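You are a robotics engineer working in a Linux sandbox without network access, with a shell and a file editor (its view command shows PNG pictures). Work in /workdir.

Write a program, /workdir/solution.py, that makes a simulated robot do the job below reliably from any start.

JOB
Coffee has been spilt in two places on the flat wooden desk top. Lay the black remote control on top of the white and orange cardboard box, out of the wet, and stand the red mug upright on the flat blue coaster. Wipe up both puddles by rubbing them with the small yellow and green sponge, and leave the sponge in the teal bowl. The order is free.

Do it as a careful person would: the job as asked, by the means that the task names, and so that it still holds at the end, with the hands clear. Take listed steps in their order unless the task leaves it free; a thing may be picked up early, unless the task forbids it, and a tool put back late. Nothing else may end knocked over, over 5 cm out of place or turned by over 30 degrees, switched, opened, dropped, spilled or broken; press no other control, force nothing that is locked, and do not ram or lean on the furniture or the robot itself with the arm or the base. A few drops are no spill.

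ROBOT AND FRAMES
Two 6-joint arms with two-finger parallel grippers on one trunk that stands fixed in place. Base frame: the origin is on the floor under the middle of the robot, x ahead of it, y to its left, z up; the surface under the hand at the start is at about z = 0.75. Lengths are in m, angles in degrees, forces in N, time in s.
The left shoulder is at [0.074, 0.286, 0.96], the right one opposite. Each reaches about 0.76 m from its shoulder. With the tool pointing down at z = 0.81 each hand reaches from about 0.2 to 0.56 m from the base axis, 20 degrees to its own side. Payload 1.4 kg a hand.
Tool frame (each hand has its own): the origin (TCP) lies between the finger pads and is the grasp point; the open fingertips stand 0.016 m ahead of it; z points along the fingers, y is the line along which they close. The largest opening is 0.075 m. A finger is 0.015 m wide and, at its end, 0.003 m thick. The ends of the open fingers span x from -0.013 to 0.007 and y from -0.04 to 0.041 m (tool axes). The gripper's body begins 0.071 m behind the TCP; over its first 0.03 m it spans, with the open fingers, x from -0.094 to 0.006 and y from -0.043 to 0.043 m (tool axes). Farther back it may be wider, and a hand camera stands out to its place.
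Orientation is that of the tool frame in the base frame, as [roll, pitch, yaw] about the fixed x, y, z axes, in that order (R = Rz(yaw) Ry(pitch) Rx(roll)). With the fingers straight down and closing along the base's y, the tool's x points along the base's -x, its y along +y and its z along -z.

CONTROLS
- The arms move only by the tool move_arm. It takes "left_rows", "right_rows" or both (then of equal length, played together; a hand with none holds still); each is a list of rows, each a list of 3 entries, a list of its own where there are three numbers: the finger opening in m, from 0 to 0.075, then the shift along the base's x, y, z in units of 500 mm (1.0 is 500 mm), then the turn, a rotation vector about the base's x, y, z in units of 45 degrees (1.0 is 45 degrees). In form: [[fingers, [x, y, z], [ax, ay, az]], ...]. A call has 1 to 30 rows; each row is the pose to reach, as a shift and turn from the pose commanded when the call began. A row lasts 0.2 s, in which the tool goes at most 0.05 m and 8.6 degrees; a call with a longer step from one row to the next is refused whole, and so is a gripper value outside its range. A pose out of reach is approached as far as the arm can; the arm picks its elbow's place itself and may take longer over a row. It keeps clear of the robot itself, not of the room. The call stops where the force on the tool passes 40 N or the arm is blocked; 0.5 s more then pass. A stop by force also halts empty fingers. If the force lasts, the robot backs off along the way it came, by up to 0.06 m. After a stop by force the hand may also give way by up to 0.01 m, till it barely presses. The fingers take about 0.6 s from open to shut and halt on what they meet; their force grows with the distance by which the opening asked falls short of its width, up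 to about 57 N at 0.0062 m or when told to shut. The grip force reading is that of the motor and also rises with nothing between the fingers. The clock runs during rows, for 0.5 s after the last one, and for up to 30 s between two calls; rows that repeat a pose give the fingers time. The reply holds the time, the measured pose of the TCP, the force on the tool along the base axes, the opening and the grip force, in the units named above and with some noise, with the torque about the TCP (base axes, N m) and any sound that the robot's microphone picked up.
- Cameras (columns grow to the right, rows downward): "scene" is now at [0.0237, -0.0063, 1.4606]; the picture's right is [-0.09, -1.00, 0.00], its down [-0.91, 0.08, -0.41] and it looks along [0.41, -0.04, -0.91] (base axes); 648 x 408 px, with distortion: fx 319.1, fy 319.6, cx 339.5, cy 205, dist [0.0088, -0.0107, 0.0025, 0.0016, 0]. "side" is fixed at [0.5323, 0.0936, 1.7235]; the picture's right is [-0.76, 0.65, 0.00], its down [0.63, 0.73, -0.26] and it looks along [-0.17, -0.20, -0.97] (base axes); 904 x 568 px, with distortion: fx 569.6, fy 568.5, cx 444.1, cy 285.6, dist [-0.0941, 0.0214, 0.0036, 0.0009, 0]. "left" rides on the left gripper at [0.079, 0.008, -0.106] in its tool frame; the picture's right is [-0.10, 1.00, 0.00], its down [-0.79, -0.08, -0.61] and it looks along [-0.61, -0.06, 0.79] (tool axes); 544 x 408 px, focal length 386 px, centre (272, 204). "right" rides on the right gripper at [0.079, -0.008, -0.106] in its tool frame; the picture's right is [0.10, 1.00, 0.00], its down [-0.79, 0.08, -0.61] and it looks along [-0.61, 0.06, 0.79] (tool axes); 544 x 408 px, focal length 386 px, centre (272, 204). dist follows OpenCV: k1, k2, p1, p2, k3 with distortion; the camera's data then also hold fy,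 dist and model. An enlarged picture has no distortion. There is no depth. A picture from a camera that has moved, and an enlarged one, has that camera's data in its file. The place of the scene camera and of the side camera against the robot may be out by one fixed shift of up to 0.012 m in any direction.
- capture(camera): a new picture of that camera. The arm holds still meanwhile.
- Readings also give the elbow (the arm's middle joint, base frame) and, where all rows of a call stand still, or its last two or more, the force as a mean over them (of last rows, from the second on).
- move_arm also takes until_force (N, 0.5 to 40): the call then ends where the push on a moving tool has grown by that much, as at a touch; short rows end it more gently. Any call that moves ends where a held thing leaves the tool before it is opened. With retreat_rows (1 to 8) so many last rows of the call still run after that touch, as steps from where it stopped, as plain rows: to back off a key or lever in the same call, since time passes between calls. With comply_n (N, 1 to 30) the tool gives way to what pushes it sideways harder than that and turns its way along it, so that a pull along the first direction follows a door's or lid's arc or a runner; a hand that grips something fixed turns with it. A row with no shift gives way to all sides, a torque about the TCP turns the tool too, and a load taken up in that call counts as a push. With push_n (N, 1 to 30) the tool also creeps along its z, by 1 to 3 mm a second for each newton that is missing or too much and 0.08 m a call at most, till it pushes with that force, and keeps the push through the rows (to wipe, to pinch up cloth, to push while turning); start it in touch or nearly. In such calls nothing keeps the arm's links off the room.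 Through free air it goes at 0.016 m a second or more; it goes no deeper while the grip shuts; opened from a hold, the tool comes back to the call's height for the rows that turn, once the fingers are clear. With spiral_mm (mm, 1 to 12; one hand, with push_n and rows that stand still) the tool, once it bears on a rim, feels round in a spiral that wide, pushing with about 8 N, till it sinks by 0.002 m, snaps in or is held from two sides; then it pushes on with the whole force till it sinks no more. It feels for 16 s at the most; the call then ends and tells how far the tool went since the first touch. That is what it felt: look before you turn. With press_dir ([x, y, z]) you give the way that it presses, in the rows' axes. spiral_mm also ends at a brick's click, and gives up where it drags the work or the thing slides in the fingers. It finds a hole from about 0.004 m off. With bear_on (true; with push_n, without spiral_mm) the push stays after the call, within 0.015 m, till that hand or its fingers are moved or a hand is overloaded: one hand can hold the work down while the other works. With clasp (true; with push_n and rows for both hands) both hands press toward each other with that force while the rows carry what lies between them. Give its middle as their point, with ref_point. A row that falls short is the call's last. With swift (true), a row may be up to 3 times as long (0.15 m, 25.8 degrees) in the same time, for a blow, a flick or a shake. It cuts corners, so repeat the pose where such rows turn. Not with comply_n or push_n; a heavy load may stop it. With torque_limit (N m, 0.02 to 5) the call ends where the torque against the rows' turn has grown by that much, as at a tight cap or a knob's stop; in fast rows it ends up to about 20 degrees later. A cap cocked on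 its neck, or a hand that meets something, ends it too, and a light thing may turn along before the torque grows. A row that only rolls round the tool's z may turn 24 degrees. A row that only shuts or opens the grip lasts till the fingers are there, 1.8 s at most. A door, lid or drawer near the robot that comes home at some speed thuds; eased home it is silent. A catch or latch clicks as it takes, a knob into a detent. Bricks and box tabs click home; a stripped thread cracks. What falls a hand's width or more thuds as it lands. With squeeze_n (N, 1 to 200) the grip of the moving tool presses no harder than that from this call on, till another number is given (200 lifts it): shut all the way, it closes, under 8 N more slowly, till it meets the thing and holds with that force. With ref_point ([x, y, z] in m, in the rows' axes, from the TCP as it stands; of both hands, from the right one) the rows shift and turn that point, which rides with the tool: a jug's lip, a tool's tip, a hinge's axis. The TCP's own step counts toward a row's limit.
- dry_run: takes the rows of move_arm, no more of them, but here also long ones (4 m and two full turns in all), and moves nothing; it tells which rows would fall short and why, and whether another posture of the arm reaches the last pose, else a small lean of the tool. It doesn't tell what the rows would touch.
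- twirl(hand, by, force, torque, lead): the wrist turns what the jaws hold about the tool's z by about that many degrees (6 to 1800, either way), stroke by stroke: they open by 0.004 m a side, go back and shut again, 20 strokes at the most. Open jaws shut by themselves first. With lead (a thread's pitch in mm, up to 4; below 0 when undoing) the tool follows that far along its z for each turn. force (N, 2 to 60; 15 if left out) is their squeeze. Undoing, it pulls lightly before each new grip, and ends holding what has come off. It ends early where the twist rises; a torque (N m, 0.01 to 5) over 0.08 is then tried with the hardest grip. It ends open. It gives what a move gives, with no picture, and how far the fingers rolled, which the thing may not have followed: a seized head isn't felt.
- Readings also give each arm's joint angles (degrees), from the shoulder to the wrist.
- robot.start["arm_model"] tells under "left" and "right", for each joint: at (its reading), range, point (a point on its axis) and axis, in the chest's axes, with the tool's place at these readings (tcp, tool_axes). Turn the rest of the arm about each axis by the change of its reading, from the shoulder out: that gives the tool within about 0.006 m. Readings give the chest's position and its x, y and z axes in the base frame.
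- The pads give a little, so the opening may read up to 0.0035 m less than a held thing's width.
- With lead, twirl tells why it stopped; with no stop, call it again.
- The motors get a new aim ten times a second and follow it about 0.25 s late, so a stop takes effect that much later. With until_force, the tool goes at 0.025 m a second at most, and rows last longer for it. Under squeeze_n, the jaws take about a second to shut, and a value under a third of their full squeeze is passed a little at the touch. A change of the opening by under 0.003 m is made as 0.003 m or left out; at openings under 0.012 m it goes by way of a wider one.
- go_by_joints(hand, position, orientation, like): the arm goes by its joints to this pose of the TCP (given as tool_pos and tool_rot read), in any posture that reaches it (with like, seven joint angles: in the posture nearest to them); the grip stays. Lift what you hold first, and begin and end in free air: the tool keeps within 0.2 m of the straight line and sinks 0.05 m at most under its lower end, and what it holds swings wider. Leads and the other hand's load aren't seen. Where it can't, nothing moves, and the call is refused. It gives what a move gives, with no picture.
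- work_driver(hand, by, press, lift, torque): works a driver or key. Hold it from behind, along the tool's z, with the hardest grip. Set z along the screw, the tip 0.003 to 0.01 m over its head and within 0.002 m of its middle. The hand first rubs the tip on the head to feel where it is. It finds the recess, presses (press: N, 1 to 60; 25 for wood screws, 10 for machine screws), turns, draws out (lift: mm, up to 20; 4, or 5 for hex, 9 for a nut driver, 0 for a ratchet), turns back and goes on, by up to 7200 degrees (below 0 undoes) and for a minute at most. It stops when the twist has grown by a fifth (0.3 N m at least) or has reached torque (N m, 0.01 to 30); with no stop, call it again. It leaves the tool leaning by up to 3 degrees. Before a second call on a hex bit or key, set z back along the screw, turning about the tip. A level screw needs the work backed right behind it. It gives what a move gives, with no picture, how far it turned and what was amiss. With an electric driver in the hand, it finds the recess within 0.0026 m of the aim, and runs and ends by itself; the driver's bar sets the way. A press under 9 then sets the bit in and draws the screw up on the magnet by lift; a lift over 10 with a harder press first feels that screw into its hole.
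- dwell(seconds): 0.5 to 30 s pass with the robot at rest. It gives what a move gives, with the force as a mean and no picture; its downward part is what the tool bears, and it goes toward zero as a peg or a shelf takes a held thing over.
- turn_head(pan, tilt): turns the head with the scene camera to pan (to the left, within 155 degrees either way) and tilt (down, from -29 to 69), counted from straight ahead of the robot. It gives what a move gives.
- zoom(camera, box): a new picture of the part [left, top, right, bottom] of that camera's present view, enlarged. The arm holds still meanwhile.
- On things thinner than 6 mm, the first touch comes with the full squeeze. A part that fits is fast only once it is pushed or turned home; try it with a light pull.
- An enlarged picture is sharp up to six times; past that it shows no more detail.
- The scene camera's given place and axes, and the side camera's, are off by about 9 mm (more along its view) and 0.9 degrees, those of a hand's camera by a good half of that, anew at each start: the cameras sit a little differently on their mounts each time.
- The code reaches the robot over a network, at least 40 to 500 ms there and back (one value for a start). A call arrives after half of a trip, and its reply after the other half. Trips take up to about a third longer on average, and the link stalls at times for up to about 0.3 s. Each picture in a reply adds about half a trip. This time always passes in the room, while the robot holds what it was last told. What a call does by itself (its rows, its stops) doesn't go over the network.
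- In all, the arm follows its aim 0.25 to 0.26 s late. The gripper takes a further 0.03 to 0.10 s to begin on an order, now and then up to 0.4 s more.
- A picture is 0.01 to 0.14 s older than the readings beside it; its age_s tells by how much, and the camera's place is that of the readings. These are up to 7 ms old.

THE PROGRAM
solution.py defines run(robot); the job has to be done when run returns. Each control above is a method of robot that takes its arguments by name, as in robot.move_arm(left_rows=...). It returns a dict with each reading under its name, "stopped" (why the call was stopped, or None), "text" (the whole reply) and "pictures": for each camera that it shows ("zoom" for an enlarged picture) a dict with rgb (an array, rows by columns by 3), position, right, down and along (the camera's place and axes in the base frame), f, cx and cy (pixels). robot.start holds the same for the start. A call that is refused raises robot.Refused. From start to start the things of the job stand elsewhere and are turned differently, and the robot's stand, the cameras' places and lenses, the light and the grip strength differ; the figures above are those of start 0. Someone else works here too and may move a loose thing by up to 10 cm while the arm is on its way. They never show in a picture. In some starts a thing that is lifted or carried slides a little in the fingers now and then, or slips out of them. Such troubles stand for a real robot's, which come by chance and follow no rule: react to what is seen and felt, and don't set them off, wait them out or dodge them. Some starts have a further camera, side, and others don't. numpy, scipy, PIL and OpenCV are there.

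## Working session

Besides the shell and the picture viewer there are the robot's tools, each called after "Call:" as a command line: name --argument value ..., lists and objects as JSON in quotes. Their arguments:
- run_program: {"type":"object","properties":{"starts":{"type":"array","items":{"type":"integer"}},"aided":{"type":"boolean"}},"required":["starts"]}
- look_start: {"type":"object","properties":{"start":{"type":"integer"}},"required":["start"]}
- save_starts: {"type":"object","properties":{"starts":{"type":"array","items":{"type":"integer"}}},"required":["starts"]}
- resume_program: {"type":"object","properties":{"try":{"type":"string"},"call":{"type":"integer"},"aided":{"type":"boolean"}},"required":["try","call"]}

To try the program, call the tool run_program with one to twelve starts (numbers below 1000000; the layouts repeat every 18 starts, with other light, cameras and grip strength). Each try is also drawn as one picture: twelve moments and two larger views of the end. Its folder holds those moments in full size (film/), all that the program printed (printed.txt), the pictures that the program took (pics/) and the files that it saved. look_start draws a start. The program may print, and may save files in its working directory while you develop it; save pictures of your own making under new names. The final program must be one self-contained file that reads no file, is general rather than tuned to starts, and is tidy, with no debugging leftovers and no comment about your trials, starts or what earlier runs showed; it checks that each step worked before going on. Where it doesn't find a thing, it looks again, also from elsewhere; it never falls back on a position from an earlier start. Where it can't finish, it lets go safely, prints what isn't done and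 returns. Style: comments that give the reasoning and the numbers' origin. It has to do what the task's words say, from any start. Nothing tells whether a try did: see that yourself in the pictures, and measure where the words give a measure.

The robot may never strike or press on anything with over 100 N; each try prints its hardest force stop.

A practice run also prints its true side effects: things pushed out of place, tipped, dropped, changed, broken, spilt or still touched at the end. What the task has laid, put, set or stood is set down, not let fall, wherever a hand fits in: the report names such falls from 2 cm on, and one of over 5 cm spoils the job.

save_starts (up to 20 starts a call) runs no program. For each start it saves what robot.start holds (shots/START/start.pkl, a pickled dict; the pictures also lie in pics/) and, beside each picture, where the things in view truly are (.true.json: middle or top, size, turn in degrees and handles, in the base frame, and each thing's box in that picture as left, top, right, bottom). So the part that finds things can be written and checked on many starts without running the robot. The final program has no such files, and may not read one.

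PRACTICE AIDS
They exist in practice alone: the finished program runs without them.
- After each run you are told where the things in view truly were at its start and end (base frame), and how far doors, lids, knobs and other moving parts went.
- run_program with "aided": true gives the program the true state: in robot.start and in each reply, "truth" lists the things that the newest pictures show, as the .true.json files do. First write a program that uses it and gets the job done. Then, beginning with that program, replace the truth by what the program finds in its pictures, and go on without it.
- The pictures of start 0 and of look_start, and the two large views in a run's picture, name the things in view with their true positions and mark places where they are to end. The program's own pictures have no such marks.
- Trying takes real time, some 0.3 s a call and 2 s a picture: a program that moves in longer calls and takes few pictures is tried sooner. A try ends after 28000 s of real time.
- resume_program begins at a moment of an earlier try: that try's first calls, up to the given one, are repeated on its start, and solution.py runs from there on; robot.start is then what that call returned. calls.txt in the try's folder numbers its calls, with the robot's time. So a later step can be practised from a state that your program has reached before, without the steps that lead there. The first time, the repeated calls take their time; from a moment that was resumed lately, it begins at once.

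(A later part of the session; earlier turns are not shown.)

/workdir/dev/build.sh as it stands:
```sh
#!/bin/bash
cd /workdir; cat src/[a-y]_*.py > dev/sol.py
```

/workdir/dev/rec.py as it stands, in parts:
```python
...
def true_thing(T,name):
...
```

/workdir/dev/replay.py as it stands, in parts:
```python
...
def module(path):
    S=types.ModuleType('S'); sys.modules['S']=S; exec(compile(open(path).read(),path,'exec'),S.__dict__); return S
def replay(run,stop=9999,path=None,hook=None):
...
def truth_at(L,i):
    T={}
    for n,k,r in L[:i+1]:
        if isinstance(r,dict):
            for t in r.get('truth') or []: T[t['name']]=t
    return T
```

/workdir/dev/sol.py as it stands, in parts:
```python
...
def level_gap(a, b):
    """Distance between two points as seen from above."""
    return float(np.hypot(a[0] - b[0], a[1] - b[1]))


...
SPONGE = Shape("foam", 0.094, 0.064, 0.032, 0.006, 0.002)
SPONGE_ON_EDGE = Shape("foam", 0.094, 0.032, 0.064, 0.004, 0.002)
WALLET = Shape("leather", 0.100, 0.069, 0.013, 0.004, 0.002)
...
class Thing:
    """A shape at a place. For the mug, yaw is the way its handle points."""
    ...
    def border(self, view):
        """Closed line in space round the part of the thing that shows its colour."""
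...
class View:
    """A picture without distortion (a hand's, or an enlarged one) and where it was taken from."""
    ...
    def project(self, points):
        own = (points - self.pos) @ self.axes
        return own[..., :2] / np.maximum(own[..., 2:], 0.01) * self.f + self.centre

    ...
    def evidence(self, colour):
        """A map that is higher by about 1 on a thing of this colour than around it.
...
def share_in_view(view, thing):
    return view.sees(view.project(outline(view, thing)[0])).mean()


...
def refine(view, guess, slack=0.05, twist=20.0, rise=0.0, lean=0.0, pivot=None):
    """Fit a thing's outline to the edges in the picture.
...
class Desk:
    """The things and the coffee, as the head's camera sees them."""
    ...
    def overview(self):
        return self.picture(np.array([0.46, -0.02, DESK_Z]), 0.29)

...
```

```bash
cd /workdir; cat src/e_plan.py
```

```text
# ------------------------------------------------------------------------------ finding room

# A microphone hangs from a boom over the far left of the desk, at the height of the wrist. It is
# ahead of this point, to its left and above it: by up to 0.15 m, depending on where the robot stands.
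MICROPHONE, MICROPHONE_SPREAD = np.array([0.47, 0.12, 1.05]), 0.15

# A hand first looks at a thing from where this point of the tool's axes lies 45 mm beyond the
# thing's near end: it then shows whole. The second look is from just over the grasp.
LOOK_AT = np.array([-0.035, 0.0, 0.13])
NEAR_LOOK = 0.040              # the fingertips are then still 17 mm above the thing


def holds_for(name, thing):
    """The ways to take a thing, each with what speaks against it (0 is best)."""
    shape = thing.shape
    if name == "mug":
        # It is wider than the fingers open, so they pinch its wall just under the rim. The coaster
        # is only reached with the hand leaning far forward, which also keeps the wrist under the
        # microphone. Held by its left wall, the mug stays in view of the head.
        return [(Hold(name, shape, np.array([-0.003, -side * 0.037, 0.011 - shape.height]), yaw, tilt, 0.05),
                 abs(tilt - 56) / 100 + 0.3 * (side < 0))
                for side in (1, -1) for tilt in (56, 50, 42, 34) for yaw in range(0, 360, 10)]
    # The others are taken across. At a tilt of 25 the hand's camera sees them best.
    turns = list(itertools.product((0, 180), range(5, 45, 5)))
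    if name == "sponge":
        # By its upper 23 mm, so that the fingertips stay clear while it rubs. Close to the
        # robot's platform there may only be room to take it beyond its middle.
        return [(Hold(name, shape, np.array([-beyond, 0.0, 0.023 - shape.height - TIP_DROP]), yaw, tilt, OPEN),
                 abs(tilt - 25) / 100 + 15 * beyond) for yaw, tilt in turns for beyond in (0.0, 0.02)]
    # The remote with the fingertips down on the desk. Where the box stands close by, the finger
    # on that side comes down close to the remote, or short of its middle and so past the box's corner.
    return [(Hold(name, shape, np.array([short, 0.0, -TIP_DROP]), yaw, tilt, 0.066, aside),
             abs(tilt - 25) / 100 + 20 * abs(aside) + 120 * short ** 2)
            for yaw, tilt in turns for aside in (0.0, -0.004, 0.004) for short in (0.0, 0.025, 0.045)]


class Planner:
    """Rates poses of one arm among the things as they now stand, all in that arm's own readings."""

    def __init__(self, arm, desk, without=()):
        self.arm = arm
        without = set(without) | ({arm.load.name} if arm.load else set())
        self.obstacles = [thing.shifted(arm.offset) for name, thing in desk.things.items() if name not in without]
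        # By dry_run, the robot refuses to come within 27 mm of its platform.
        self.obstacles.append(PLATFORM.shifted((0.027, 0.0, 0.02)))

    def balls(self, pose, width, hold):
        return np.vstack(self.arm.body(pose, width) + ((hold.thing_at(pose).balls(),) if hold else ()))

    def room(self, pose, width, hold=None):
        """Least distance of the hand, and of what it holds, from the obstacles."""
        balls = self.balls(pose, width, hold)
        return min((thing.gap(balls[:, :3]) - balls[:, 3]).min() for thing in self.obstacles)

    def rate(self, pose, width, hold=None):
        """1 with 2 cm of room and 15 degrees to spare in every joint; under 0 it can't be done.

        The hand's model is generous, so up to 5 mm of overlap mean a brush at the worst.
        """
        reach = self.arm.posture(pose)[0] / 15
        return reach if reach < 0 else min(reach, (self.room(pose, width, hold) + 0.005) / 0.025, 1.0)

    def grasp_pose(self, hold, thing):
        heading = self.arm.facing(thing.foot, thing.yaw - hold.yaw)
        return hold.pose_for(thing.foot + hold.aside * along(heading + 90), heading)

    def rate_grasp(self, hold, thing):
        pose = self.grasp_pose(hold, thing)
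        rating = self.rate(pose, hold.opening)
        if rating > 0 and thing.shape is MUG:
            rating = min(rating, thing.handle_gap(self.arm.body(pose, hold.opening)[0][:, :3]).min() / 0.02)
        return rating

    def look_pose(self, hold, thing):
        """A pose that looks at a thing from as steeply above as reach and room allow."""
        heading = self.grasp_pose(hold, thing).heading
        point = thing.foot + thing.shape.height / 2 * UP - max(thing.shape.length / 2 - 0.045, 0) * along(heading)
        poses = [Pose(point, heading, tilt) for tilt in (10, 20, 30, 40)]
        return max((pose.shifted(-pose.axes @ LOOK_AT) for pose in poses), key=lambda pose:
                   min(self.rate(pose, hold.opening), 0.7) - 10 * self.overhead(pose) - pose.tilt / 500)

    def best_place(self, hold, foot, yaw=None):
        """The best way to set a held thing down at a place, lying about along yaw if given.

        Returns its rating, what speaks against it, and the pose (None if there is no way).
        """
        own = bearing(foot - self.arm.base)
        if yaw is None:
            headings = [(own + off, abs(off - 10) / 300) for off in range(-60, 61, 10)]
        else:
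            headings = [(self.arm.facing(foot, yaw + end + off - hold.yaw), (off / 38) ** 2)
                        for end in (0, 180) for off in range(-30, 31, 10)]
        best = (-np.inf, 0.0, None)
        for heading, against in headings:
            pose = hold.pose_for(foot, heading)
            raised = pose.shifted(0.045 * UP)              # as when the hand comes and leaves
            rating = min(self.rate(pose, hold.opening, hold), self.arm.posture(raised)[0] / 8)
            against += 3 * self.overhead(raised)
            if rating > 0 and rating - against > best[0] - best[1]:
                best = (rating, against, pose)
        return best

    def overhead(self, pose):
        """The risk, from 0 to 1, that the wrist meets the microphone."""
        balls = self.arm.posture(pose)[1]
        return np.clip((balls[:, :3] + balls[:, 3:] - MICROPHONE) / MICROPHONE_SPREAD, 0, 1).prod(axis=1).max()

    def clear_height(self, pose, margin):
        """The least height of a pose at which the hand and its load pass a margin clear of the things."""
        balls, height = self.balls(pose, self.arm.width, self.arm.load), DESK_Z
        for thing in self.obstacles:
            # Measured at this height, the way to the mug takes in all of its handle.
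            beside = thing.gap(np.c_[balls[:, :2], np.full(len(balls), thing.foot[2] + 0.6 * thing.shape.height)])
            over = (balls[:, 3] + margin) ** 2 - np.maximum(beside, 0) ** 2
            lifts = thing.top + np.sqrt(over[over > 0]) - balls[over > 0, 2]
            height = max(height, pose.pos[2] + lifts.max(initial=-1.0))
        return min(height, 1.02)

    def raised(self, poses, margin):
        """The course with each pose as low as the things under it allow, and no slope over 45 degrees."""
        heights = np.full(len(poses), min(poses[0].pos[2], poses[-1].pos[2]))
        heights[[0, -1]] = poses[0].pos[2], poses[-1].pos[2]
        heights = np.maximum(heights, [self.clear_height(pose, margin) for pose in poses])
        way = np.cumsum([level_gap(a.pos, b.pos) for a, b in zip(poses[:1] + poses, poses)])
        heights = (heights - np.abs(way[:, None] - way)).max(axis=1)
        return [pose.at_height(z) for pose, z in zip(poses, heights)]

    def tumble(self, pose):
        """The risk, from 0 to about 1, that a carried mug would tip over if it slipped out here.

        It lands on its foot from low over free desk, but not on an edge; and nearer to
        the robot than it stood, the desk may end.
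        """
        load = self.arm.load
        if not load or load.shape is not MUG:
            return 0.0
        foot = load.thing_at(pose).foot
        edges = [thing.shape.height for thing in self.obstacles
                 if thing.covers(foot, -MUG.corner) and not thing.covers(foot, 0.01)]
        is_near = foot[0] < self.arm.taken_from.foot[0] + self.arm.offset[0] - 0.015
        return np.sqrt(sum(edges) / BOX.height) + 20 * (foot[2] - DESK_Z) ** 2 + is_near

    def way_to(self, end, margin, pace):
        """A course to above the end: direct, or round by a point or two where that is safer.

        A wrist near the microphone or a joint near its end is a present danger; a slip is rare.
        """
        arm, start = self.arm, self.arm.pose
        first, last = arm.polar(start), arm.polar(end)

        def rated(swing, *radii):
            spots = [start.pos] + [arm.base + radius * along(swing) for radius in radii] + [end.pos]
            way = np.cumsum([level_gap(a, b) + 1e-6 for a, b in itertools.pairwise(spots)])
            poses = [start]
            for radius, share in zip(radii, way / way[-1]):
                via = arm.from_polar(swing, radius, *(first + share * (last - first))[2:])
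                poses += arm.course(poses[-1], via, pace)
            poses = self.raised(poses + arm.course(poses[-1], end, pace), margin)
            risk = sum(self.overhead(pose) ** 2 + 0.1 * max(3 - arm.posture(pose)[0], 0) + 0.02 * self.tumble(pose)
                       for pose in poses)
            return risk + 0.001 * len(poses), risk, poses

        options = [rated(first[0])]
        if options[0][1] > 0.001:
            lanes = [np.interp(shares, (0, 1), (first[1], last[1])) for shares in ((0.15, 1.0), (0.3, 0.8))]
            options += [rated(swing, *radii) for radii in [(0.30,), (0.43,), (0.56,), *lanes]
                        for swing in np.linspace(min(first[0], last[0]) - 25, max(first[0], last[0]), 8)]
        return min(options, key=lambda option: option[0])[2]

    def strokes(self, hold, wet):
        """Poses for rubbing a wet patch: from side to side, working back toward the robot.

        Pushed ahead, the sponge digs in, as the wrist gives way downward; sideways it slides.
        It trails the aim by up to 15 mm, so its middle is sent right to the patch's sides.
        """
        middle = (wet.min(axis=0) + wet.max(axis=0)) / 2
        best = (-np.inf, None)
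        for off in range(-60, 61, 15):
            heading = bearing(middle - self.arm.base) + off
            frame = turn(heading * UP)
            own = (wet - middle) @ frame
            low, high = own.min(axis=0), own.max(axis=0)
            ahead = (low[0] + high[0]) / 2 + max((high[0] - low[0]) / 2 - 0.025, 0.008) * np.linspace(1, -1, 7)
            sides = (low[1] + high[1]) / 2 + max((high[1] - low[1]) / 2 + 0.005, 0.028) * (-1.0) ** np.arange(7)
            poses, cut = [], 0.0
            for spot in np.c_[ahead, sides, np.zeros(7)] @ frame.T:
                # A stroke is cut short where it would come within 1 cm of something.
                for share in np.linspace(1, 0, 11):
                    pose = hold.pose_for(middle + share * spot, heading)
                    if self.rate(pose, self.arm.width, hold) > 0.6:
                        break
                poses.append(pose)
                cut += 1 - share
            rating = min(self.rate(pose, self.arm.width, hold) for pose in poses) - cut - abs(off) / 200
            if rating > best[0]:
                best = (rating, poses)
        return best[1]
```

```bash
cd /workdir; cat src/c_arm.py; cat dev/rec.py dev/z_dev.py
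```

```text
# ------------------------------------------------------------------------------ the arms

@dataclass(frozen=True)
class Pose:
    """A place of the TCP. The fingers point down, leaning forward by tilt toward heading."""
    pos: np.ndarray
    heading: float
    tilt: float

    @property
    def axes(self):
        return turn(self.heading * UP) @ turn([0, -self.tilt, 0]) @ np.diag([-1.0, 1.0, -1.0])

    def shifted(self, shift):
        return replace(self, pos=self.pos + shift)

    def at_height(self, z):
        return replace(self, pos=np.r_[self.pos[:2], z])


@dataclass(frozen=True)
class Hold:
    """How a thing sits in the fingers."""
    name: str
    shape: Shape
    foot: np.ndarray           # from the TCP: ahead along the heading, to the left, up
    yaw: float                 # from the heading
    tilt: float
    opening: float             # of the fingers before taking it and after letting go
    aside: float = 0.0         # how far to the left of the grip the open fingers come down

    def thing_at(self, pose):
        return Thing(self.shape, pose.pos + turn(pose.heading * UP) @ self.foot, pose.heading + self.yaw)

    def pose_for(self, foot, heading):
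        return Pose(foot - turn(heading * UP) @ self.foot, heading, self.tilt)


# A finger, measured in the hands' own pictures: at each z of the tool, the x of its
# slanted edge and its thickness. Its straight edge lies at x = 0.006.
FINGER_Z = np.array([0.016, 0.008, 0.0, -0.010, -0.020, -0.030, -0.040, -0.055])
FINGER_X = np.array([-0.0046, -0.0126, -0.0193, -0.0257, -0.0322, -0.0385, -0.047, -0.066])
FINGER_THICK = np.array([0.0027, 0.0033, 0.0042, 0.0055, 0.0087, 0.013, 0.017, 0.021])
TIP_DROP = 0.016               # the fingertips lie this far below the TCP, at any tilt used here
WRIST_LINK = 0.074
LEAST_BEND = 22.0              # with a straighter elbow, neither place nor force is read truly
# Folded up, the hand meets its own upper arm: the wrist's pitch, and the most that the elbow
# may then read (both in degrees, as dry_run tells them).
FOLD = ((-24, -5, 16, 20, 27, 35, 49, 73, 88), (175, 169, 163, 157, 151, 145, 139, 133, 130))


def finger(side, width):
    """Corner points of one finger in the tool's axes."""
    return np.array([(x, side * (width / 2 + out), z)
                     for z, slant, thick in zip(FINGER_Z, FINGER_X, FINGER_THICK)
                     for x in (0.006, slant) for out in (0.0, thick)])


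def finger_edges(width):
    """The lines along which a hand's camera sees the fingers end, in the tool's axes."""
    lines = []
    for side in (-1, 1):
        z = np.linspace(0.014, -0.022, 20)
        lines.append(np.c_[np.interp(-z, -FINGER_Z, FINGER_X), np.full(20, side * width / 2), z])
        z = np.linspace(0.015, -0.038, 24)
        lines.append(np.c_[np.interp(-z, [-0.016, 0.0], [0.004, 0.006]),
                           side * (width / 2 + np.interp(-z, -FINGER_Z, FINGER_THICK)), z])
        lines.append(np.array([(0.003, side * (width / 2 + out), 0.016) for out in (0.0008, 0.002)]))
    return lines


class Arm:
    """One arm: its reach, its soft joints and its hand's camera."""

    def __init__(self, robot, side):
        self.robot, self.side = robot, side
        self.outward = 1.0 if side == "left" else -1.0
        model = robot.start["arm_model"][side]
        joints = np.array(model["point"]) + robot.start["chest position"]
        self.base, shoulder, _, elbow, wrist = joints[:5]
        self.shoulder_z, self.shoulder_out = shoulder[2], level_gap(shoulder, self.base)
        self.upper, self.fore = np.linalg.norm(elbow - shoulder), np.linalg.norm(wrist - elbow)
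        self.read(robot.start)
        # Rows count from the pose last commanded, so that pose is kept as the aim. The trim
        # is how far the aim has to lie off the wanted pose to make up for sag and friction.
        self.aim_pos, self.aim_axes = self.pos, self.axes
        self.pose = Pose(self.pos, bearing(-self.axes[:, 0]), 0.0)
        self.trim_pos, self.trim_turn = np.zeros(3), np.zeros(3)
        self.opening = OPEN
        self.gains = white_balance(robot.start["pictures"][side]["rgb"])
        self.mount = np.zeros(6)       # error of the camera's mount: shift (m) and turn (degrees)
        self.offset = np.zeros(3)      # where this hand finds things, less where the head sees them
        self.load = None               # the Hold of what it has taken up
        self.taken_from = None

    def read(self, reply):
        self.pos = np.array(reply[self.side + "_tool_pos"], float)
        self.axes = Rotation.from_euler("xyz", reply[self.side + "_tool_rot"], degrees=True).as_matrix()
        self.width = reply[self.side + "_width"]
        self.squeeze = reply[self.side + "_gripper_force"]
        self.elbow = np.array(reply[self.side + "_elbow"], float)

    # -- reach and room

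    def wrist(self, pos, axes):
        """The wrist's pitch joint, the way from it toward the hand, and the way the arm points."""
        # From the arm model: the last two axes cross here, WRIST_LINK beyond the pitch joint.
        centre = pos + axes @ (-0.044, 0.0, -0.166)
        out = along(bearing(centre - self.base))
        link = out * (axes[:, 2] @ out) + UP * axes[2, 2]
        link /= np.linalg.norm(link)
        return centre - WRIST_LINK * link, link, out

    def drawn_in(self, pos, axes):
        """The place, drawn toward the shoulder if need be so that the elbow stays bent."""
        wrist, _, out = self.wrist(pos, axes)
        longest_squared = (self.upper ** 2 + self.fore ** 2
                           + 2 * self.upper * self.fore * np.cos(np.radians(LEAST_BEND)))
        farthest = self.shoulder_out + np.sqrt(longest_squared - (wrist[2] - self.shoulder_z) ** 2)
        return pos - out * max((wrist - self.base) @ out - farthest, 0.0)

    def posture(self, pose):
        """The margin (degrees) to the nearest end of a joint, and balls (x, y, z, r) round the wrist."""
        axes = pose.axes
        wrist, link, out = self.wrist(pose.pos, axes)
        centre, across = wrist + WRIST_LINK * link, np.cross(UP, out)
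        ahead, high = (wrist - self.base) @ out - self.shoulder_out, wrist[2] - self.shoulder_z
        cosine = (ahead ** 2 + high ** 2 - self.upper ** 2 - self.fore ** 2) / (2 * self.upper * self.fore)
        bend = np.arccos(np.clip(cosine, -1, 1))
        lift = np.arctan2(ahead, high) - np.arctan2(self.fore * np.sin(bend),
                                                    self.upper + self.fore * np.cos(bend))
        elbow = np.degrees(bend) + 13.75                   # the elbow reads 13.75 when straight
        pitch = 180 - np.degrees(np.arctan2(link @ out, -link[2]) + lift) - elbow
        front = np.cross(link, across)
        roll = np.degrees(np.arctan2(axes[:, 1] @ front, axes[:, 1] @ np.cross(front, axes[:, 2])))
        sway = np.degrees(np.arcsin(axes[:, 2] @ across))
        # Near full stretch a degree of the elbow is worth under a millimetre of reach, so it counts half.
        margin = min((np.degrees(bend) - LEAST_BEND) / 2, np.interp(pitch, *FOLD) - elbow, 88 - abs(pitch),
                     88 - abs(sway), 118 - abs(roll), 88 + np.degrees(lift),
                     (level_gap(centre, self.base) - 0.10) * 500)
        balls = np.array([np.r_[centre, 0.035], np.r_[centre + 0.055 * front, 0.037], np.r_[wrist, 0.045]])
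        return margin, balls

    def body(self, pose, width):
        """The hand and wrist at a pose as balls (x, y, z, r): (fingers, all the rest)."""
        fingers = np.vstack([finger(-1, width), finger(1, width)])
        rest = np.array([(x, y, -0.076, 0.005) for x in (0.006, -0.094) for y in (-0.043, 0.043)]
                        + [(x, 0.008 * self.outward, -0.117, r)
                           for x, r in ((0.0, 0.01), (0.03, 0.008), (0.055, 0.008), (0.081, 0.017))])
        axes = pose.axes
        rest[:, :3] = rest[:, :3] @ axes.T + pose.pos
        return (np.c_[fingers @ axes.T + pose.pos, np.zeros(len(fingers))],
                np.vstack([rest, self.posture(pose)[1]]))

    def hide_in(self, view):
        """Mark the arm where it stands in the way of the head's camera."""
        fingers, rest = self.body(self.pose, self.width)
        hand, camera, (centre, front, wrist) = rest[:4], rest[4:8], rest[8:]
        elbow = np.r_[self.elbow, 0.055]
        shoulder = np.r_[self.base[:2], self.shoulder_z, 0.06]
        ring = np.array([along(yaw) for yaw in range(0, 360, 30)]) @ view.axes.T
        for part in (fingers[:32], fingers[32:], camera, [*hand, centre, front],
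                     [front, wrist], [wrist, elbow], [elbow, shoulder]):
            view.hide(np.vstack([ball[:3] + (ball[3] + 0.008) * ring for ball in part]) - self.offset, 0)

    def facing(self, pos, heading):
        """The heading, counted so that it lies within half a turn of the arm's own direction."""
        own = bearing(pos - self.base)
        return own + wrap(heading - own)

    def polar(self, pose):
        """A pose as the arm sees it: its swing, radius and height, its heading from the swing, its tilt."""
        swing = bearing(pose.pos - self.base)
        return np.array([swing, level_gap(pose.pos, self.base), pose.pos[2], pose.heading - swing, pose.tilt])

    def from_polar(self, swing, radius, z, heading, tilt):
        return Pose(self.base + radius * along(swing), swing + heading, tilt).at_height(z)

    def course(self, start, end, pace):
        """Poses about pace metres apart that lead to the end. They swing round the shoulder, and so stay in reach."""
        turning = np.hypot(end.heading - start.heading, end.tilt - start.tilt)
        rows = int(max(np.linalg.norm(end.pos - start.pos) / pace, turning / min(pace * 300, 7.0))) + 1
        return [self.from_polar(*mix) for mix in np.linspace(self.polar(start), self.polar(end), rows + 1)[1:]]

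    # -- moving

    def play(self, poses):
        """Command poses, one a row, with the trim added."""
        trim = turn(self.trim_turn)
        aims = [(self.drawn_in(pose.pos + self.trim_pos, trim @ pose.axes), trim @ pose.axes) for pose in poses]
        for _ in range(60):
            # Short calls keep every row's turn well below half a turn, where it would be ambiguous.
            aims = self.within_limits(aims)
            aims = aims[self.send(aims[:20]):]
            if not aims:
                self.pose = poses[-1]
                return
        self.halt("it is stopped again and again")

    def within_limits(self, aims):
        """The same way, with rows put in where a step is over the robot's 0.05 m or 8.6 degrees."""
        rows, last = [], (self.aim_pos, self.aim_axes)
        for pos, axes in aims:
            twist = turn_between(last[1], axes)
            parts = int(max(np.linalg.norm(pos - last[0]) / 0.048, np.linalg.norm(twist) / 8.2)) + 1
            rows += [(last[0] + (pos - last[0]) * k / parts, turn(twist * k / parts) @ last[1])
                     for k in range(1, parts + 1)]
            last = pos, axes
        return rows

    def send(self, aims):
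        """One call of the robot. Returns how many of the rows are done."""
        rows = [[float(self.opening), ((pos - self.aim_pos) / 0.5).tolist(),
                 (turn_between(self.aim_axes, axes) / 45).tolist()] for pos, axes in aims]
        try:
            reply = self.robot.move_arm(**{self.side + "_rows": rows})
        except self.robot.Refused as refusal:
            self.halt(refusal)
        self.read(reply)
        stop = reply["stopped"] or ("out of reach" if "out of reach" in reply["text"] else None)
        if not stop:
            self.aim_pos, self.aim_axes = aims[-1]
            return len(aims)
        # After a stop, or a row that fell short, the robot takes the place that it got to as its command.
        came_from = self.aim_pos
        self.aim_pos, self.aim_axes = self.pos, self.axes
        row = re.search(r"row (\d+)", stop)
        # A soft thing that gives in the grip can pass for lost; the grip itself knows better.
        if row and "left the tool" in stop and (self.holds() or self.opening > self.width + 0.003):
            return int(row.group(1)) - 1
        if "blocked" in stop and len(aims) > 1:            # don't stay leaning on whatever it is
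            back = came_from - self.pos
            self.send([(self.pos + back * min(0.04 / (np.linalg.norm(back) + 1e-6), 1.0), self.axes)])
        self.halt(stop)

    def halt(self, reason):
        self.pose = Pose(self.pos, self.facing(self.pos, bearing(self.axes[:, 1]) - 90),
                         np.degrees(np.arccos(np.clip(-self.axes[2, 2], -1, 1))))
        self.drop_trim()
        raise Setback(f"the {self.side} arm was stopped: {reason}")

    def check_aim(self):
        """Empty and in free air the hand rests within 8 mm of its aim; if not, the aim was lost track of."""
        if np.linalg.norm(self.pos - self.aim_pos) > 0.008:
            self.aim_pos, self.aim_axes = self.pos, self.axes
            self.play([self.pose])

    def carried(self):
        """The held thing, where the head should see it by the readings."""
        return self.load.thing_at(replace(self.pose, pos=self.pos - self.offset))

    def holds(self):
        """Whether the fingers press on something: empty, they shut fully or read next to no force."""
        return self.width > 0.003 and self.squeeze > 2.0

    def move(self, end, pace=0.03):
        self.play(self.course(self.pose, end, pace))

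    def make_up(self):
        """The soft joints stop short of the aim, most of all under a load; add what is missing to the trim."""
        self.trim_pos = self.trim_pos + self.pose.pos - self.pos
        self.trim_turn = self.trim_turn + turn_between(self.axes, self.pose.axes)
        self.play([self.pose])

    def sink(self, floor, press, step):
        """Go straight down to a height, or until something bears the hand. Returns whether it does.

        All joints keep turning the same way, so their friction drags the hand by the same
        amount at each step; making up for it keeps the hand on its line within a millimetre.
        The force reading is mostly that friction, but the arm is a spring of about 0.45 N/mm.
        Friction alone holds the hand above its aim by 16 mm per metre of reach at the most,
        so a lag that exceeds this by press (m) tells of a touch.
        """
        most = 0.016 * level_gap(self.pos, self.base) + press
        while self.pos[2] > floor + 0.001:
            self.trim_pos = self.trim_pos + np.clip(self.pose.pos - self.pos, -0.008, 0.008) * (1, 1, 0)
            self.play([self.pose.shifted(-np.clip(self.pos[2] - floor, 0.002, step) * UP)])
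            lag = self.pos - self.aim_pos
            if lag[2] > most or np.linalg.norm(lag[:2]) > 0.024:
                return True
        return False

    def relax(self, press):
        """Aim at the very place where the hand is, so that it doesn't spring when it lets go."""
        self.drop_trim()
        self.play([replace(self.pose, pos=self.pos - press * UP)])

    def drop_trim(self):
        self.trim_pos, self.trim_turn = np.zeros(3), np.zeros(3)

    def set_opening(self, opening):
        self.opening = opening
        self.play([self.pose] * 2)

    # -- the hand's camera

    def take(self):
        return View(self.robot.capture(camera=self.side)["pictures"][self.side], self.gains)

    def look(self, lean=(0.0, 0.0, 0.0)):
        """A picture from the hand, with the fingers marked and its mount and lean put right."""
        view = self.take()
        view.pos = view.pos + view.axes @ self.mount[:3]
        view.axes = view.axes @ turn(self.mount[3:])
        for side in (-1, 1):
            points = finger(side, self.width) @ self.axes.T + self.pos
            view.hide(points[:20], 5)
            view.hide(points[16:], 5)
        view.pos, view.axes = self.pos + turn(lean) @ (view.pos - self.pos), turn(lean) @ view.axes
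        return view

    def calibrate(self, shots):
        """Find how the camera sits on its mount, from where the open fingers show in its pictures.

        A shot is (view, TCP, tool axes). The fingers stay put while the background changes,
        so the mean of the pictures' edges shows them alone.
        """
        view, pos, axes = shots[0]
        lines = [(line @ axes.T + pos - view.pos) @ view.axes for line in finger_edges(OPEN)]
        logs = [cv2.GaussianBlur(np.log(shot[0].rgb.astype(np.float32) + 12), (0, 0), 1.0) for shot in shots]

        def shown(points, shift):
            moved = points - shift
            return moved[..., :2] / moved[..., 2:] * view.f + view.centre

        def contrast(spots, normals):
            steps = [np.linalg.norm(pick(log, spots + 1.5 * normals) - pick(log, spots - 1.5 * normals), axis=-1)
                     for log in logs]
            return np.mean(np.tanh(np.array(steps) / 0.5), axis=0)

        tangents = np.vstack([np.gradient(shown(line, 0.0), axis=0) for line in lines])
        normals = tangents[:, ::-1] * (1, -1) / np.linalg.norm(tangents, axis=1, keepdims=True)
        points = np.vstack(lines)
        # The mount is out by about 3 mm across the view and 6 mm along it: search four times as far.
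        across = np.arange(-0.012, 0.0121, 0.0008)
        best, best_score = np.zeros(3), -1.0
        for depth in np.arange(-0.026, 0.0261, 0.0015):
            shifts = np.array([(x, y, depth) for x in across for y in across])
            score = contrast(shown(points, shifts[:, None]), normals).mean(axis=1)
            if score.max() > best_score:
                best, best_score = shifts[score.argmax()], score.max()
        edges, strength = trace_edges(contrast, shown(points, best), normals, 3.0)
        spread = np.array([0.004, 0.004, 0.008, 0.3, 0.3, 0.3])

        def misses(state):
            mount = state * spread
            miss = ((shown((points - mount[:3]) @ turn(mount[3:]), 0.0) - edges) * normals).sum(axis=1)
            return np.r_[strength * softened(miss, 1.5), state]

        self.mount = least_squares(misses, np.r_[best, 0, 0, 0] / spread).x * spread
        return best_score



# ---- development only
import pickle
class Rec:
    def __init__(s,robot): s._r=robot; s.start=robot.start; s.Refused=robot.Refused; s.log=[('start',{},robot.start)]
    def __getattr__(s,name):
        f=getattr(s._r,name)
        def call(**kw):
            r=f(**kw); s.log.append((name,kw,r))
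            if r.get('stopped'): print('  STOP',r['time'],r['stopped'][:70])
            return r
        return call
    def note(s,*a): s.log.append(('note',{},a))
    def save(s): pickle.dump(s.log,open('log.pkl','wb'))
def true_thing(T,name):
    key={'mug':'mug','coaster':'printed coaster','box':'thermal box','remote':'remote control','bowl':'food bowl','sponge':'sponge'}[name]
    t=[t for t in T if t['name']==key][0]; c=np.array(t['centre'],float); shape=globals()[name.upper()]
    if name=='sponge':
        k=np.array(t['corners'])[:,:2]; e=[k[1]-k[0],k[2]-k[1]]; e=max(e,key=np.linalg.norm)
        return Thing(shape,np.r_[c[:2],c[2]-0.016],bearing(e))
    yaw=t['yaw']+(90 if name=='remote' else 0); c[2]=t['foot_top_z'][0]
    if name=='mug': c=c-0.019*along(yaw)
    return Thing(shape,c,yaw)
def mm(v): return np.round(np.array(v)*1000,1)


_run=run
def run(robot):
    if 'left' not in robot.start.get('pictures',{}):
        robot.start['pictures']={s:robot.capture(camera=s)['pictures'][s] for s in('left','right')}
    robot=Rec(robot)
    try: _run(robot)
    finally: robot.save()
```

```bash
cd /workdir; cat dev/chg.py dev/t22.py dev/replay.py dev/common.py dev/edit.py; ls runs | tail -80 | tr '\n' ' '; nproc
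```

```text
"""every has_changed==True in these runs: which thing, and the truth"""
from replay import *
import io,contextlib
ims=[];labs=[]
for run in sys.argv[1:]:
    out=[]
    def hook(S,R):
        f=S.Desk.has_changed; g=S.Desk.survey; last={}
        def survey(self,view=None,names=S.NAMES,*aa):
            view=view or self.overview(); last['v']=view; last['s']=g(self,view,names,*aa); return last['s']
        def hc(self,*a):
            before=dict(self.things); r=f(self,*a)
            if r:
                T=truth_at(R.L,R.i); v=last['v']; ch=[n for n in before if n not in self.things or S.level_gap(before[n].foot,self.things[n].foot)>.012]
                out.append(f'{run} {R.i} '+str([(n,before[n].foot.round(3),(self.things[n].foot.round(3),round(float(self.things[n].support),2)) if n in self.things else 'gone',true_thing(S,T,n).foot.round(3) if n!='wallet' else 0) for n in ch]))
                im=(255*(v.rgb/255.)**.7).astype(np.uint8); im[v.hidden>0]=im[v.hidden>0]*0.75+(0,0,60)
                im=draw(S,v,[before[n] for n in ch],im,col=(0,255,0)); ims.append(draw(S,v,[self.things[n] for n in ch if n in self.things],im)); labs.append(f'{run[-2:]}:{R.i}')
            return r
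        S.Desk.has_changed=hc; S.Desk.survey=survey
    with contextlib.redirect_stdout(io.StringIO()): replay(run,hook=hook)
    print('\n'.join(out))
if ims: sheet(ims[:4],min(len(ims),2),'a.png',labs)
"""the new survey, run in the shadow of logged runs: reports changes and wrong places"""
from replay import *
import io,contextlib,copy
N=module('/workdir/dev/sol.py')
for run in sys.argv[1:]:
    out=[]; cnt=[0]
    def hook(S,R):
        D=N.Desk.__new__(N.Desk); D.things={}; g=S.Desk.survey; st={'base':None,'load':None}
        def conv(t): return N.Thing(next(getattr(N,n) for n in('MUG','REMOTE','SPONGE') if getattr(S,n) is t.shape),t.foot,t.yaw)
        def survey(self,view=None,names=S.NAMES,*aa):
            view=view or self.overview(); v=N.View.__new__(N.View); v.__dict__.update(view.__dict__); v.hidden=view.hidden.copy(); D.arms=self.arms
            load=[a.load.name for a in self.arms if a.load]
            if load: D.things.pop(load[0],None); st['load']=load[0]
            elif st['load']:
                if st['load'] in self.things: D.things[st['load']]=conv(self.things[st['load']])
                st['load']=None
            before=dict(D.things); seen=D.survey(v,names); T=truth_at(R.L,R.i); cnt[0]+=1
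            err={k:(D.things[k].foot-true_thing(N,T,k).foot) for k in D.things if k!='wallet'}
            if st['base'] is None: st['base']=np.median(list(err.values()),axis=0)*(1,1,0)
            bad={k:((e-st['base'])*1000).round().astype(int).tolist() for k,e in err.items() if np.linalg.norm(e-st['base'])>.012}
            ch={k:('gone' if k not in D.things else round(N.level_gap(w.foot,D.things[k].foot)*1000)) for k,w in before.items() if k not in D.things or N.level_gap(w.foot,D.things[k].foot)>.012}
            parked=min(a.pos[2] for a in self.arms)>.97
            if bad or ch or (parked and len(seen)<7): out.append(f"{run} {R.i} {'parked' if parked else ''} miss {N.NAMES-seen} changed {ch} bad {bad}")
            return g(self,view,names,*aa)
        S.Desk.survey=survey
    with contextlib.redirect_stdout(io.StringIO()): replay(run,hook=hook)
    print('\n'.join(out+[f'{run} {cnt[0]} surveys']),flush=True)
"""replay RUN: runs the run's own solution.py against its log; records every refine() result"""
import sys,types; from common import *
class Done(Exception): pass
class Fake:
    class Refused(Exception): pass
    def __init__(s,L,stop): s.L=[e for e in L]; s.i=0; s.start=L[0][2]; s.stop=stop
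    def __getattr__(s,name):
        def call(**kw):
            s.i+=1
            while s.i<len(s.L) and s.L[s.i][0]=='note': s.i+=1
            if s.i>=len(s.L) or s.i>s.stop: raise Done()
            n,k,r=s.L[s.i]
            if n!=name: print('diverged at',s.i,n,name); raise Done()
            return r
        return call
def module(path):
    S=types.ModuleType('S'); sys.modules['S']=S; exec(compile(open(path).read(),path,'exec'),S.__dict__); return S
def replay(run,stop=9999,path=None,hook=None):
    L=pickle.load(open(f'/workdir/runs/{run}/log.pkl','rb'))
    S=module(path or f'/workdir/runs/{run}/solution.py'); R=Fake(L,stop); fits=[]
    f0=S.refine
    def refine(view,guess,*a,**k):
        out=f0(view,guess,*a,**k); fits.append((R.i,view,guess,k,out)); return out
    S.refine=refine
    if hook: hook(S,R)
    job=S.Job.__new__(S.Job)
    try: job.__init__(R); job.work()
    except (Done,S.Setback): pass
    return S,L,job,fits
def truth_at(L,i):
    T={}
    for n,k,r in L[:i+1]:
        if isinstance(r,dict):
            for t in r.get('truth') or []: T[t['name']]=t
    return T
import pickle, json, glob, os, numpy as np, cv2
def load(s): return pickle.load(open(f'/workdir/shots/{s}/start.pkl','rb'))
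def truth(s):
    T={}
    for f in glob.glob(f'/workdir/shots/{s}/pics/*.true.json'):
        for t in json.load(open(f))['things']: T.setdefault(t['name'],t)
    return T
def sheet(ims,cols,path,labels=None):
    h=max(i.shape[0] for i in ims); w=max(i.shape[1] for i in ims)
    rows=(len(ims)+cols-1)//cols
    out=np.zeros((rows*h,cols*w,3),np.uint8)
    for k,i in enumerate(ims):
        i=np.ascontiguousarray(i).copy()
        if labels: cv2.putText(i,str(labels[k]),(4,18),0,0.6,(255,255,0),2)
        r,c=divmod(k,cols); out[r*h:r*h+i.shape[0],c*w:c*w+i.shape[1]]=i
    cv2.imwrite(path,out[...,::-1])
from scipy.spatial.transform import Rotation as Rot
from scipy.optimize import least_squares
np.set_printoptions(precision=4,suppress=True,linewidth=170)
def cam(p):
    K=np.array([[p['f'],0,p['cx']],[0,p.get('fy',p['f']),p['cy']],[0,0,1.]])
    return K,np.array(p.get('dist',np.zeros(5)),float),Rot.from_matrix(np.array([p['right'],p['down'],p['along']]).T).as_matrix(),np.array(p['position'],float)
def ray(p,uv):
    K,D,R,c=cam(p); n=cv2.undistortPoints(np.array(uv,float).reshape(-1,1,2),K,D).reshape(-1,2)
    return c,np.c_[n,np.ones(len(n))]@R.T
def proj(p,X,R=None,c=None):
    K,D,R0,c0=cam(p); R=R0 if R is None else R; c=c0 if c is None else c
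    return cv2.projectPoints((np.array(X,float).reshape(-1,3)-c)@R,np.zeros(3),np.zeros(3),K,D)[0].reshape(-1,2)
def true_thing(S,T,name):
    key={'mug':'mug','coaster':'printed coaster','box':'thermal box','remote':'remote control','bowl':'food bowl','sponge':'sponge'}[name]
    t=T[key]; c=np.array(t['centre'],float); shape=getattr(S,name.upper())
    if name=='sponge':
        k=np.array(t['corners'])[:,:2]; e=[k[1]-k[0],k[2]-k[1]]; e=max(e,key=np.linalg.norm)
        return S.Thing(shape,np.r_[c[:2],c[2]-0.016],S.bearing(e))
    yaw=t['yaw']+(90 if name=='remote' else 0); c[2]=t['foot_top_z'][0]
    if name=='mug': c=c-0.019*S.along(yaw)
    return S.Thing(shape,c,yaw)
def draw(S,view,things,im=None,lean=None,pivot=None,col=(255,0,255)):
    im=(255*(view.rgb/255.)**0.7).astype(np.uint8) if im is None else im
    for t in things:
        P=S.outline(view,t)[0]
        if t.shape is S.MUG: P=np.vstack([P,t.handle()])
        if lean is not None: P=(P-pivot)@S.turn(lean)+pivot
        for q in view.project(P):
            if np.abs(q).max()<5000: cv2.circle(im,(int(round(q[0])),int(round(q[1]))),1,col,-1)
    return im
def sub(path,old,new,count=1):
    path='/workdir/src/'+path
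    s=open(path).read(); assert s.count(old)>=1,(path,old); open(path,'w').write(s.replace(old,new,count))
def between(path,start,end,new):
    path='/workdir/src/'+path
    s=open(path).read(); a=s.index(start); b=s.index(end,a) if end else len(s); open(path,'w').write(s[:a]+new+s[b:])
024_start305 024_start306 024_start308 024_start309 024_start310 024_start311 024_start313 024_start314 024_start317 025_start396 025_start397 025_start398 025_start399 025_start402 025_start403 025_start406 025_start408 025_start409 025_start410 025_start412 025_start417 026_start414 026_start415 026_start416 026_start418 026_start420 026_start421 027_start504 027_start505 027_start506 027_start507 027_start508 027_start509 027_start510 027_start511 027_start512 027_start513 027_start514 027_start515 028_start522 028_start523 028_start524 028_start525 028_start527 028_start528 028_start529 028_start532 028_start534 028_start535 028_start536 028_start537 029_start600 029_start601 029_start602 029_start603 029_start604 029_start605 029_start606 029_start607 029_start608 029_start609 029_start610 029_start611 030_start611 031_start611 032_start605 033_start605 034_start605 035_start605 036_start605 037_start605 038_start605 039_start605 040_start605 041_start605 042_start605 043_start605 044_start605 045_start605 046_start605 2
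```

```bash
cd /workdir; ls runs/029_start611 runs/030_start611 runs/031_start611; ls runs/029_start611/pics | head -80 | tr '\n' ' '; echo; sed -n 55,110p runs/029_start611/calls.txt | cut -c1-120; ls runs/*/log.pkl | wc -l; cat dev/t51.py
```

```text
runs/029_start611:
calls.txt
film
film.png
pics
printed.txt
solution.py

runs/030_start611:
calls.txt
film
film.png
pics
printed.txt
solution.py

runs/031_start611:
calls.txt
film
film.png
pics
printed.txt
solution.py
000_left.json 000_left.png 000_right.json 000_right.png 000_scene.json 000_scene.png 000_side.json 000_side.png 002_scene.json 002_scene.png 005_left.json 005_left.png 009_right.json 009_right.png 010_zoom.json 010_zoom.png 011_zoom.json 011_zoom.png 014_zoom.json 014_zoom.png 015_left.json 015_left.png 017_left.json 017_left.png 031_zoom.json 031_zoom.png 034_zoom.json 034_zoom.png 049_zoom.json 049_zoom.png 050_zoom.json 050_zoom.png 054_zoom.json 054_zoom.png 069_zoom.json 069_zoom.png 070_zoom.json 070_zoom.png 079_zoom.json 079_zoom.png 082_zoom.json 082_zoom.png 083_left.json 083_left.png 085_left.json 085_left.png 099_zoom.json 099_zoom.png 102_zoom.json 102_zoom.png 104_zoom.json 104_zoom.png 122_zoom.json 122_zoom.png 130_zoom.json 130_zoom.png 132_zoom.json 132_zoom.png 133_right.json 133_right.png 136_right.json 136_right.png 150_zoom.json 150_zoom.png 165_zoom.json 165_zoom.png 193_zoom.json 193_zoom.png 207_zoom.json 207_zoom.png 208_zoom.json 208_zoom.png 209_zoom.json 209_zoom.png 210_zoom.json 210_zoom.png 213_zoom.json 213_zoom.png 234_zoom.json 234_zoom.png 
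55 61.9 s move_arm
56 62.7 s move_arm
57 63.5 s move_arm
58 64.2 s move_arm
59 64.3 s zoom
60 65.7 s zoom
61 66.6 s move_arm
62 67.9 s move_arm
63 69.3 s move_arm
64 70.1 s move_arm
65 75.5 s move_arm
66 76.5 s move_arm
67 76.6 s zoom
68 84.0 s move_arm
69 84.0 s zoom
70 85.6 s capture
71 88.2 s move_arm
72 88.3 s capture
73 89.2 s move_arm
74 90.0 s move_arm
75 90.8 s move_arm
76 91.5 s move_arm
77 92.3 s move_arm
78 93.1 s move_arm
79 93.9 s move_arm
80 94.8 s move_arm
81 96.5 s move_arm
82 98.2 s move_arm
83 99.0 s move_arm
84 99.1 s zoom
85 104.1 s move_arm
86 104.2 s zoom
87 108.5 s move_arm
88 108.6 s zoom
89 110.9 s move_arm
90 111.7 s move_arm
91 112.5 s move_arm
92 113.2 s move_arm
93 114.0 s move_arm
94 114.8 s move_arm
95 115.6 s move_arm
96 116.4 s move_arm
97 117.2 s move_arm
98 117.9 s move_arm
99 118.7 s move_arm
100 119.5 s move_arm
101 120.3 s move_arm
102 121.1 s move_arm
103 121.8 s move_arm
104 121.9 s zoom
105 124.4 s move_arm
106 125.6 s move_arm
107 127.0 s move_arm
108 127.7 s move_arm
109 132.8 s move_arm
110 132.9 s zoom
113
from common import *
short={'mug':'mug','remote control':'rem','sponge':'spo','thermal box':'box','printed coaster':'coa','food bowl':'bowl','leather wallet':'wal'}
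for f in sorted(glob.glob('/workdir/runs/0[12][0-9]_*/log.pkl')):
    if '/026' in f: continue
    L=pickle.load(open(f,'rb')); last={}; tcp={}; out=[]
    for i,(n,k,r) in enumerate(L):
        if not isinstance(r,dict): continue
        for s in('left','right'):
            if s+'_tool_pos' in r: tcp[s]=(np.array(r[s+'_tool_pos']),r[s+'_gripper_force'],r[s+'_width'])
        for t in r.get('truth') or []:
            if t['name'] in short:
                c=np.array(t['centre']); nm=short[t['name']]
                now=any(np.linalg.norm(p-c)<.1 and g>2 for p,g,w in tcp.values()) and nm in('mug','rem','spo')
                if nm in last:
                    o,oy,held=last[nm]
                    if np.linalg.norm(c-o)>.025 and not held and not now: out.append(f"{i}:{nm}{o[:2].round(2).tolist()}->{c[:2].round(2).tolist()} {oy}->{t.get('yaw')} L{tcp['left'][0].round(2).tolist()} w{tcp['left'][2]:.3f}")
                last[nm]=(c,t.get('yaw'),now)
    if out: print(f.split('/')[-2],*out)
```

```bash
cd /workdir/dev; bash build.sh; cat > t70.py <<'E'
"""share / support / colour of each kept thing at every survey of logged runs"""
from replay import *
import io,contextlib
N=module('/workdir/dev/sol.py')
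rows=[]
for run in sys.argv[2:]:
    def hook(S,R):
        g=S.Desk.survey; hc=S.Desk.has_changed; st={'hc':False,'truth':{}}
        def conv(t): return N.Thing(next(getattr(N,n) for n in('MUG','REMOTE','SPONGE','BOX','BOWL','COASTER','WALLET','SPONGE_ON_EDGE') if getattr(S,n) is t.shape),t.foot,t.yaw,t.support)
        def has_changed(self,*a):
            st['hc']=True
            try: return hc(self,*a)
            finally: st['hc']=False
        def survey(self,view=None,names=S.NAMES,*aa):
            view=view or self.overview(); before=dict(self.things)
            seen=g(self,view,names,*aa)
            v=N.View.__new__(N.View); v.__dict__.update(view.__dict__)
            v.hidden=st['hidden'] if 'hidden' in st else view.hidden
            T=truth_at(R.L,R.i)
            for name,t in before.items():
                if name in('box','mug','bowl') and t.support:
                    k=N.refine(v,conv(t),slack=0.,twist=0.)[0]; share=N.share_in_view(v,k)
                    poly=np.zeros_like(v.hidden); cv2.fillPoly(poly,[v.project(k.border(v)).round().astype(np.int32)],1); poly=cv2.erode(poly,np.ones((5,5),np.uint8))
                    vis=(poly>0)&(v.hidden==0); ev=v.evidence(k.shape.looks)
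                    tr=true_thing(N,T,name).foot; moved=np.linalg.norm(tr-st['truth'].get(name,tr))
                    rows.append(dict(run=run,i=R.i,name=name,share=share,support=k.support,area=vis.sum()/max(poly.sum(),1),colour=ev[vis].mean() if vis.any() else 1,moved=moved,hc=st['hc'],seen=name in seen,
                       load=[a.load.name for a in self.arms if a.load],near=min(N.level_gap(a.pos,t.foot) for a in self.arms),parked=min(a.pos[2] for a in self.arms)>.97,
                       after=(N.level_gap(self.things[name].foot,t.foot) if name in self.things else -1)))
            for name in seen-{'wallet'}: st['truth'][name]=true_thing(N,T,name).foot
            return seen
        s0=S.Desk.sight if hasattr(S.Desk,'sight') else None
        if s0:
            def sight(self,view): st['hidden']=view.hidden.copy(); return s0(self,view)
            S.Desk.sight=sight
        S.Desk.survey=survey; S.Desk.has_changed=has_changed
    try:
        with contextlib.redirect_stdout(io.StringIO()): replay(run,hook=hook)
    except Exception as e: print(run,repr(e))
    pickle.dump(rows,open(sys.argv[1],'wb'))
print(len(rows))
E
R=$(cd ../runs; ls -d 02[2-8]_*/log.pkl | cut -d/ -f1); echo $R | wc -w; grep -L "def sight" $(for r in $R; do echo ../runs/$r/solution.py; done) | wc -l
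A=$(echo "$R" | awk 'NR%2==0'); B=$(echo "$R" | awk 'NR%2==1')
export OMP_NUM_THREADS=1 OPENBLAS_NUM_THREADS=1
(timeout 560 python3 t70.py /tmp/s1.pkl $A &  timeout 560 python3 t70.py /tmp/s2.pkl $B; wait)
```

```text
44
0
```

```bash
cd /workdir/dev; cat > t71.py <<'E'
from common import *
rows=sum([pickle.load(open(f,'rb')) for f in sys.argv[1:]],[]) if (sys:=__import__('sys')) else 0
print(len(rows),len({r['run'] for r in rows}))
for name in('box','mug','bowl'):
    R=[r for r in rows if r['name']==name and r['hc']]
    print(name,len(R),'unseen',sum(not r['seen'] for r in R))
    for r in R:
        rel=r['support']/max(min(3*r['share'],1),1e-3)
        if r['moved']>.012 or (r['share']>.1 and rel<.4) or (r['area']>.1 and r['colour']<.4 and name!='bowl'):
            print('  ',r['run'],r['i'],f"share {r['share']:.2f} sup {r['support']:.2f} rel {rel:.2f} area {r['area']:.2f} col {r['colour']:.2f} moved {r['moved']:.3f} after {r['after']:.3f} near {r['near']:.2f}",r['load'],r['seen'])
E
python3 t71.py /tmp/s1.pkl /tmp/s2.pkl | cut -c1-170 | head -120
```

```text
1702 32
box 317 unseen 34
   024_start304 12 share 0.31 sup 0.30 rel 0.32 area 0.20 col 0.83 moved 0.000 after 0.000 near 0.24 [] False
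mug 216 unseen 68
   024_start310 12 share 0.04 sup 0.00 rel 0.00 area 0.04 col 1.00 moved 0.058 after 0.057 near 0.09 [] True
   024_start313 12 share 0.34 sup 0.09 rel 0.09 area 0.54 col 0.11 moved 0.066 after 0.067 near 0.06 [] True
   025_start410 64 share 0.15 sup 0.00 rel 0.00 area 0.00 col 0.00 moved 0.000 after 0.000 near 0.30 [] False
   025_start402 89 share 0.13 sup 0.00 rel 0.00 area 0.00 col 0.00 moved 0.000 after 0.000 near 0.28 [] False
bowl 317 unseen 13
```

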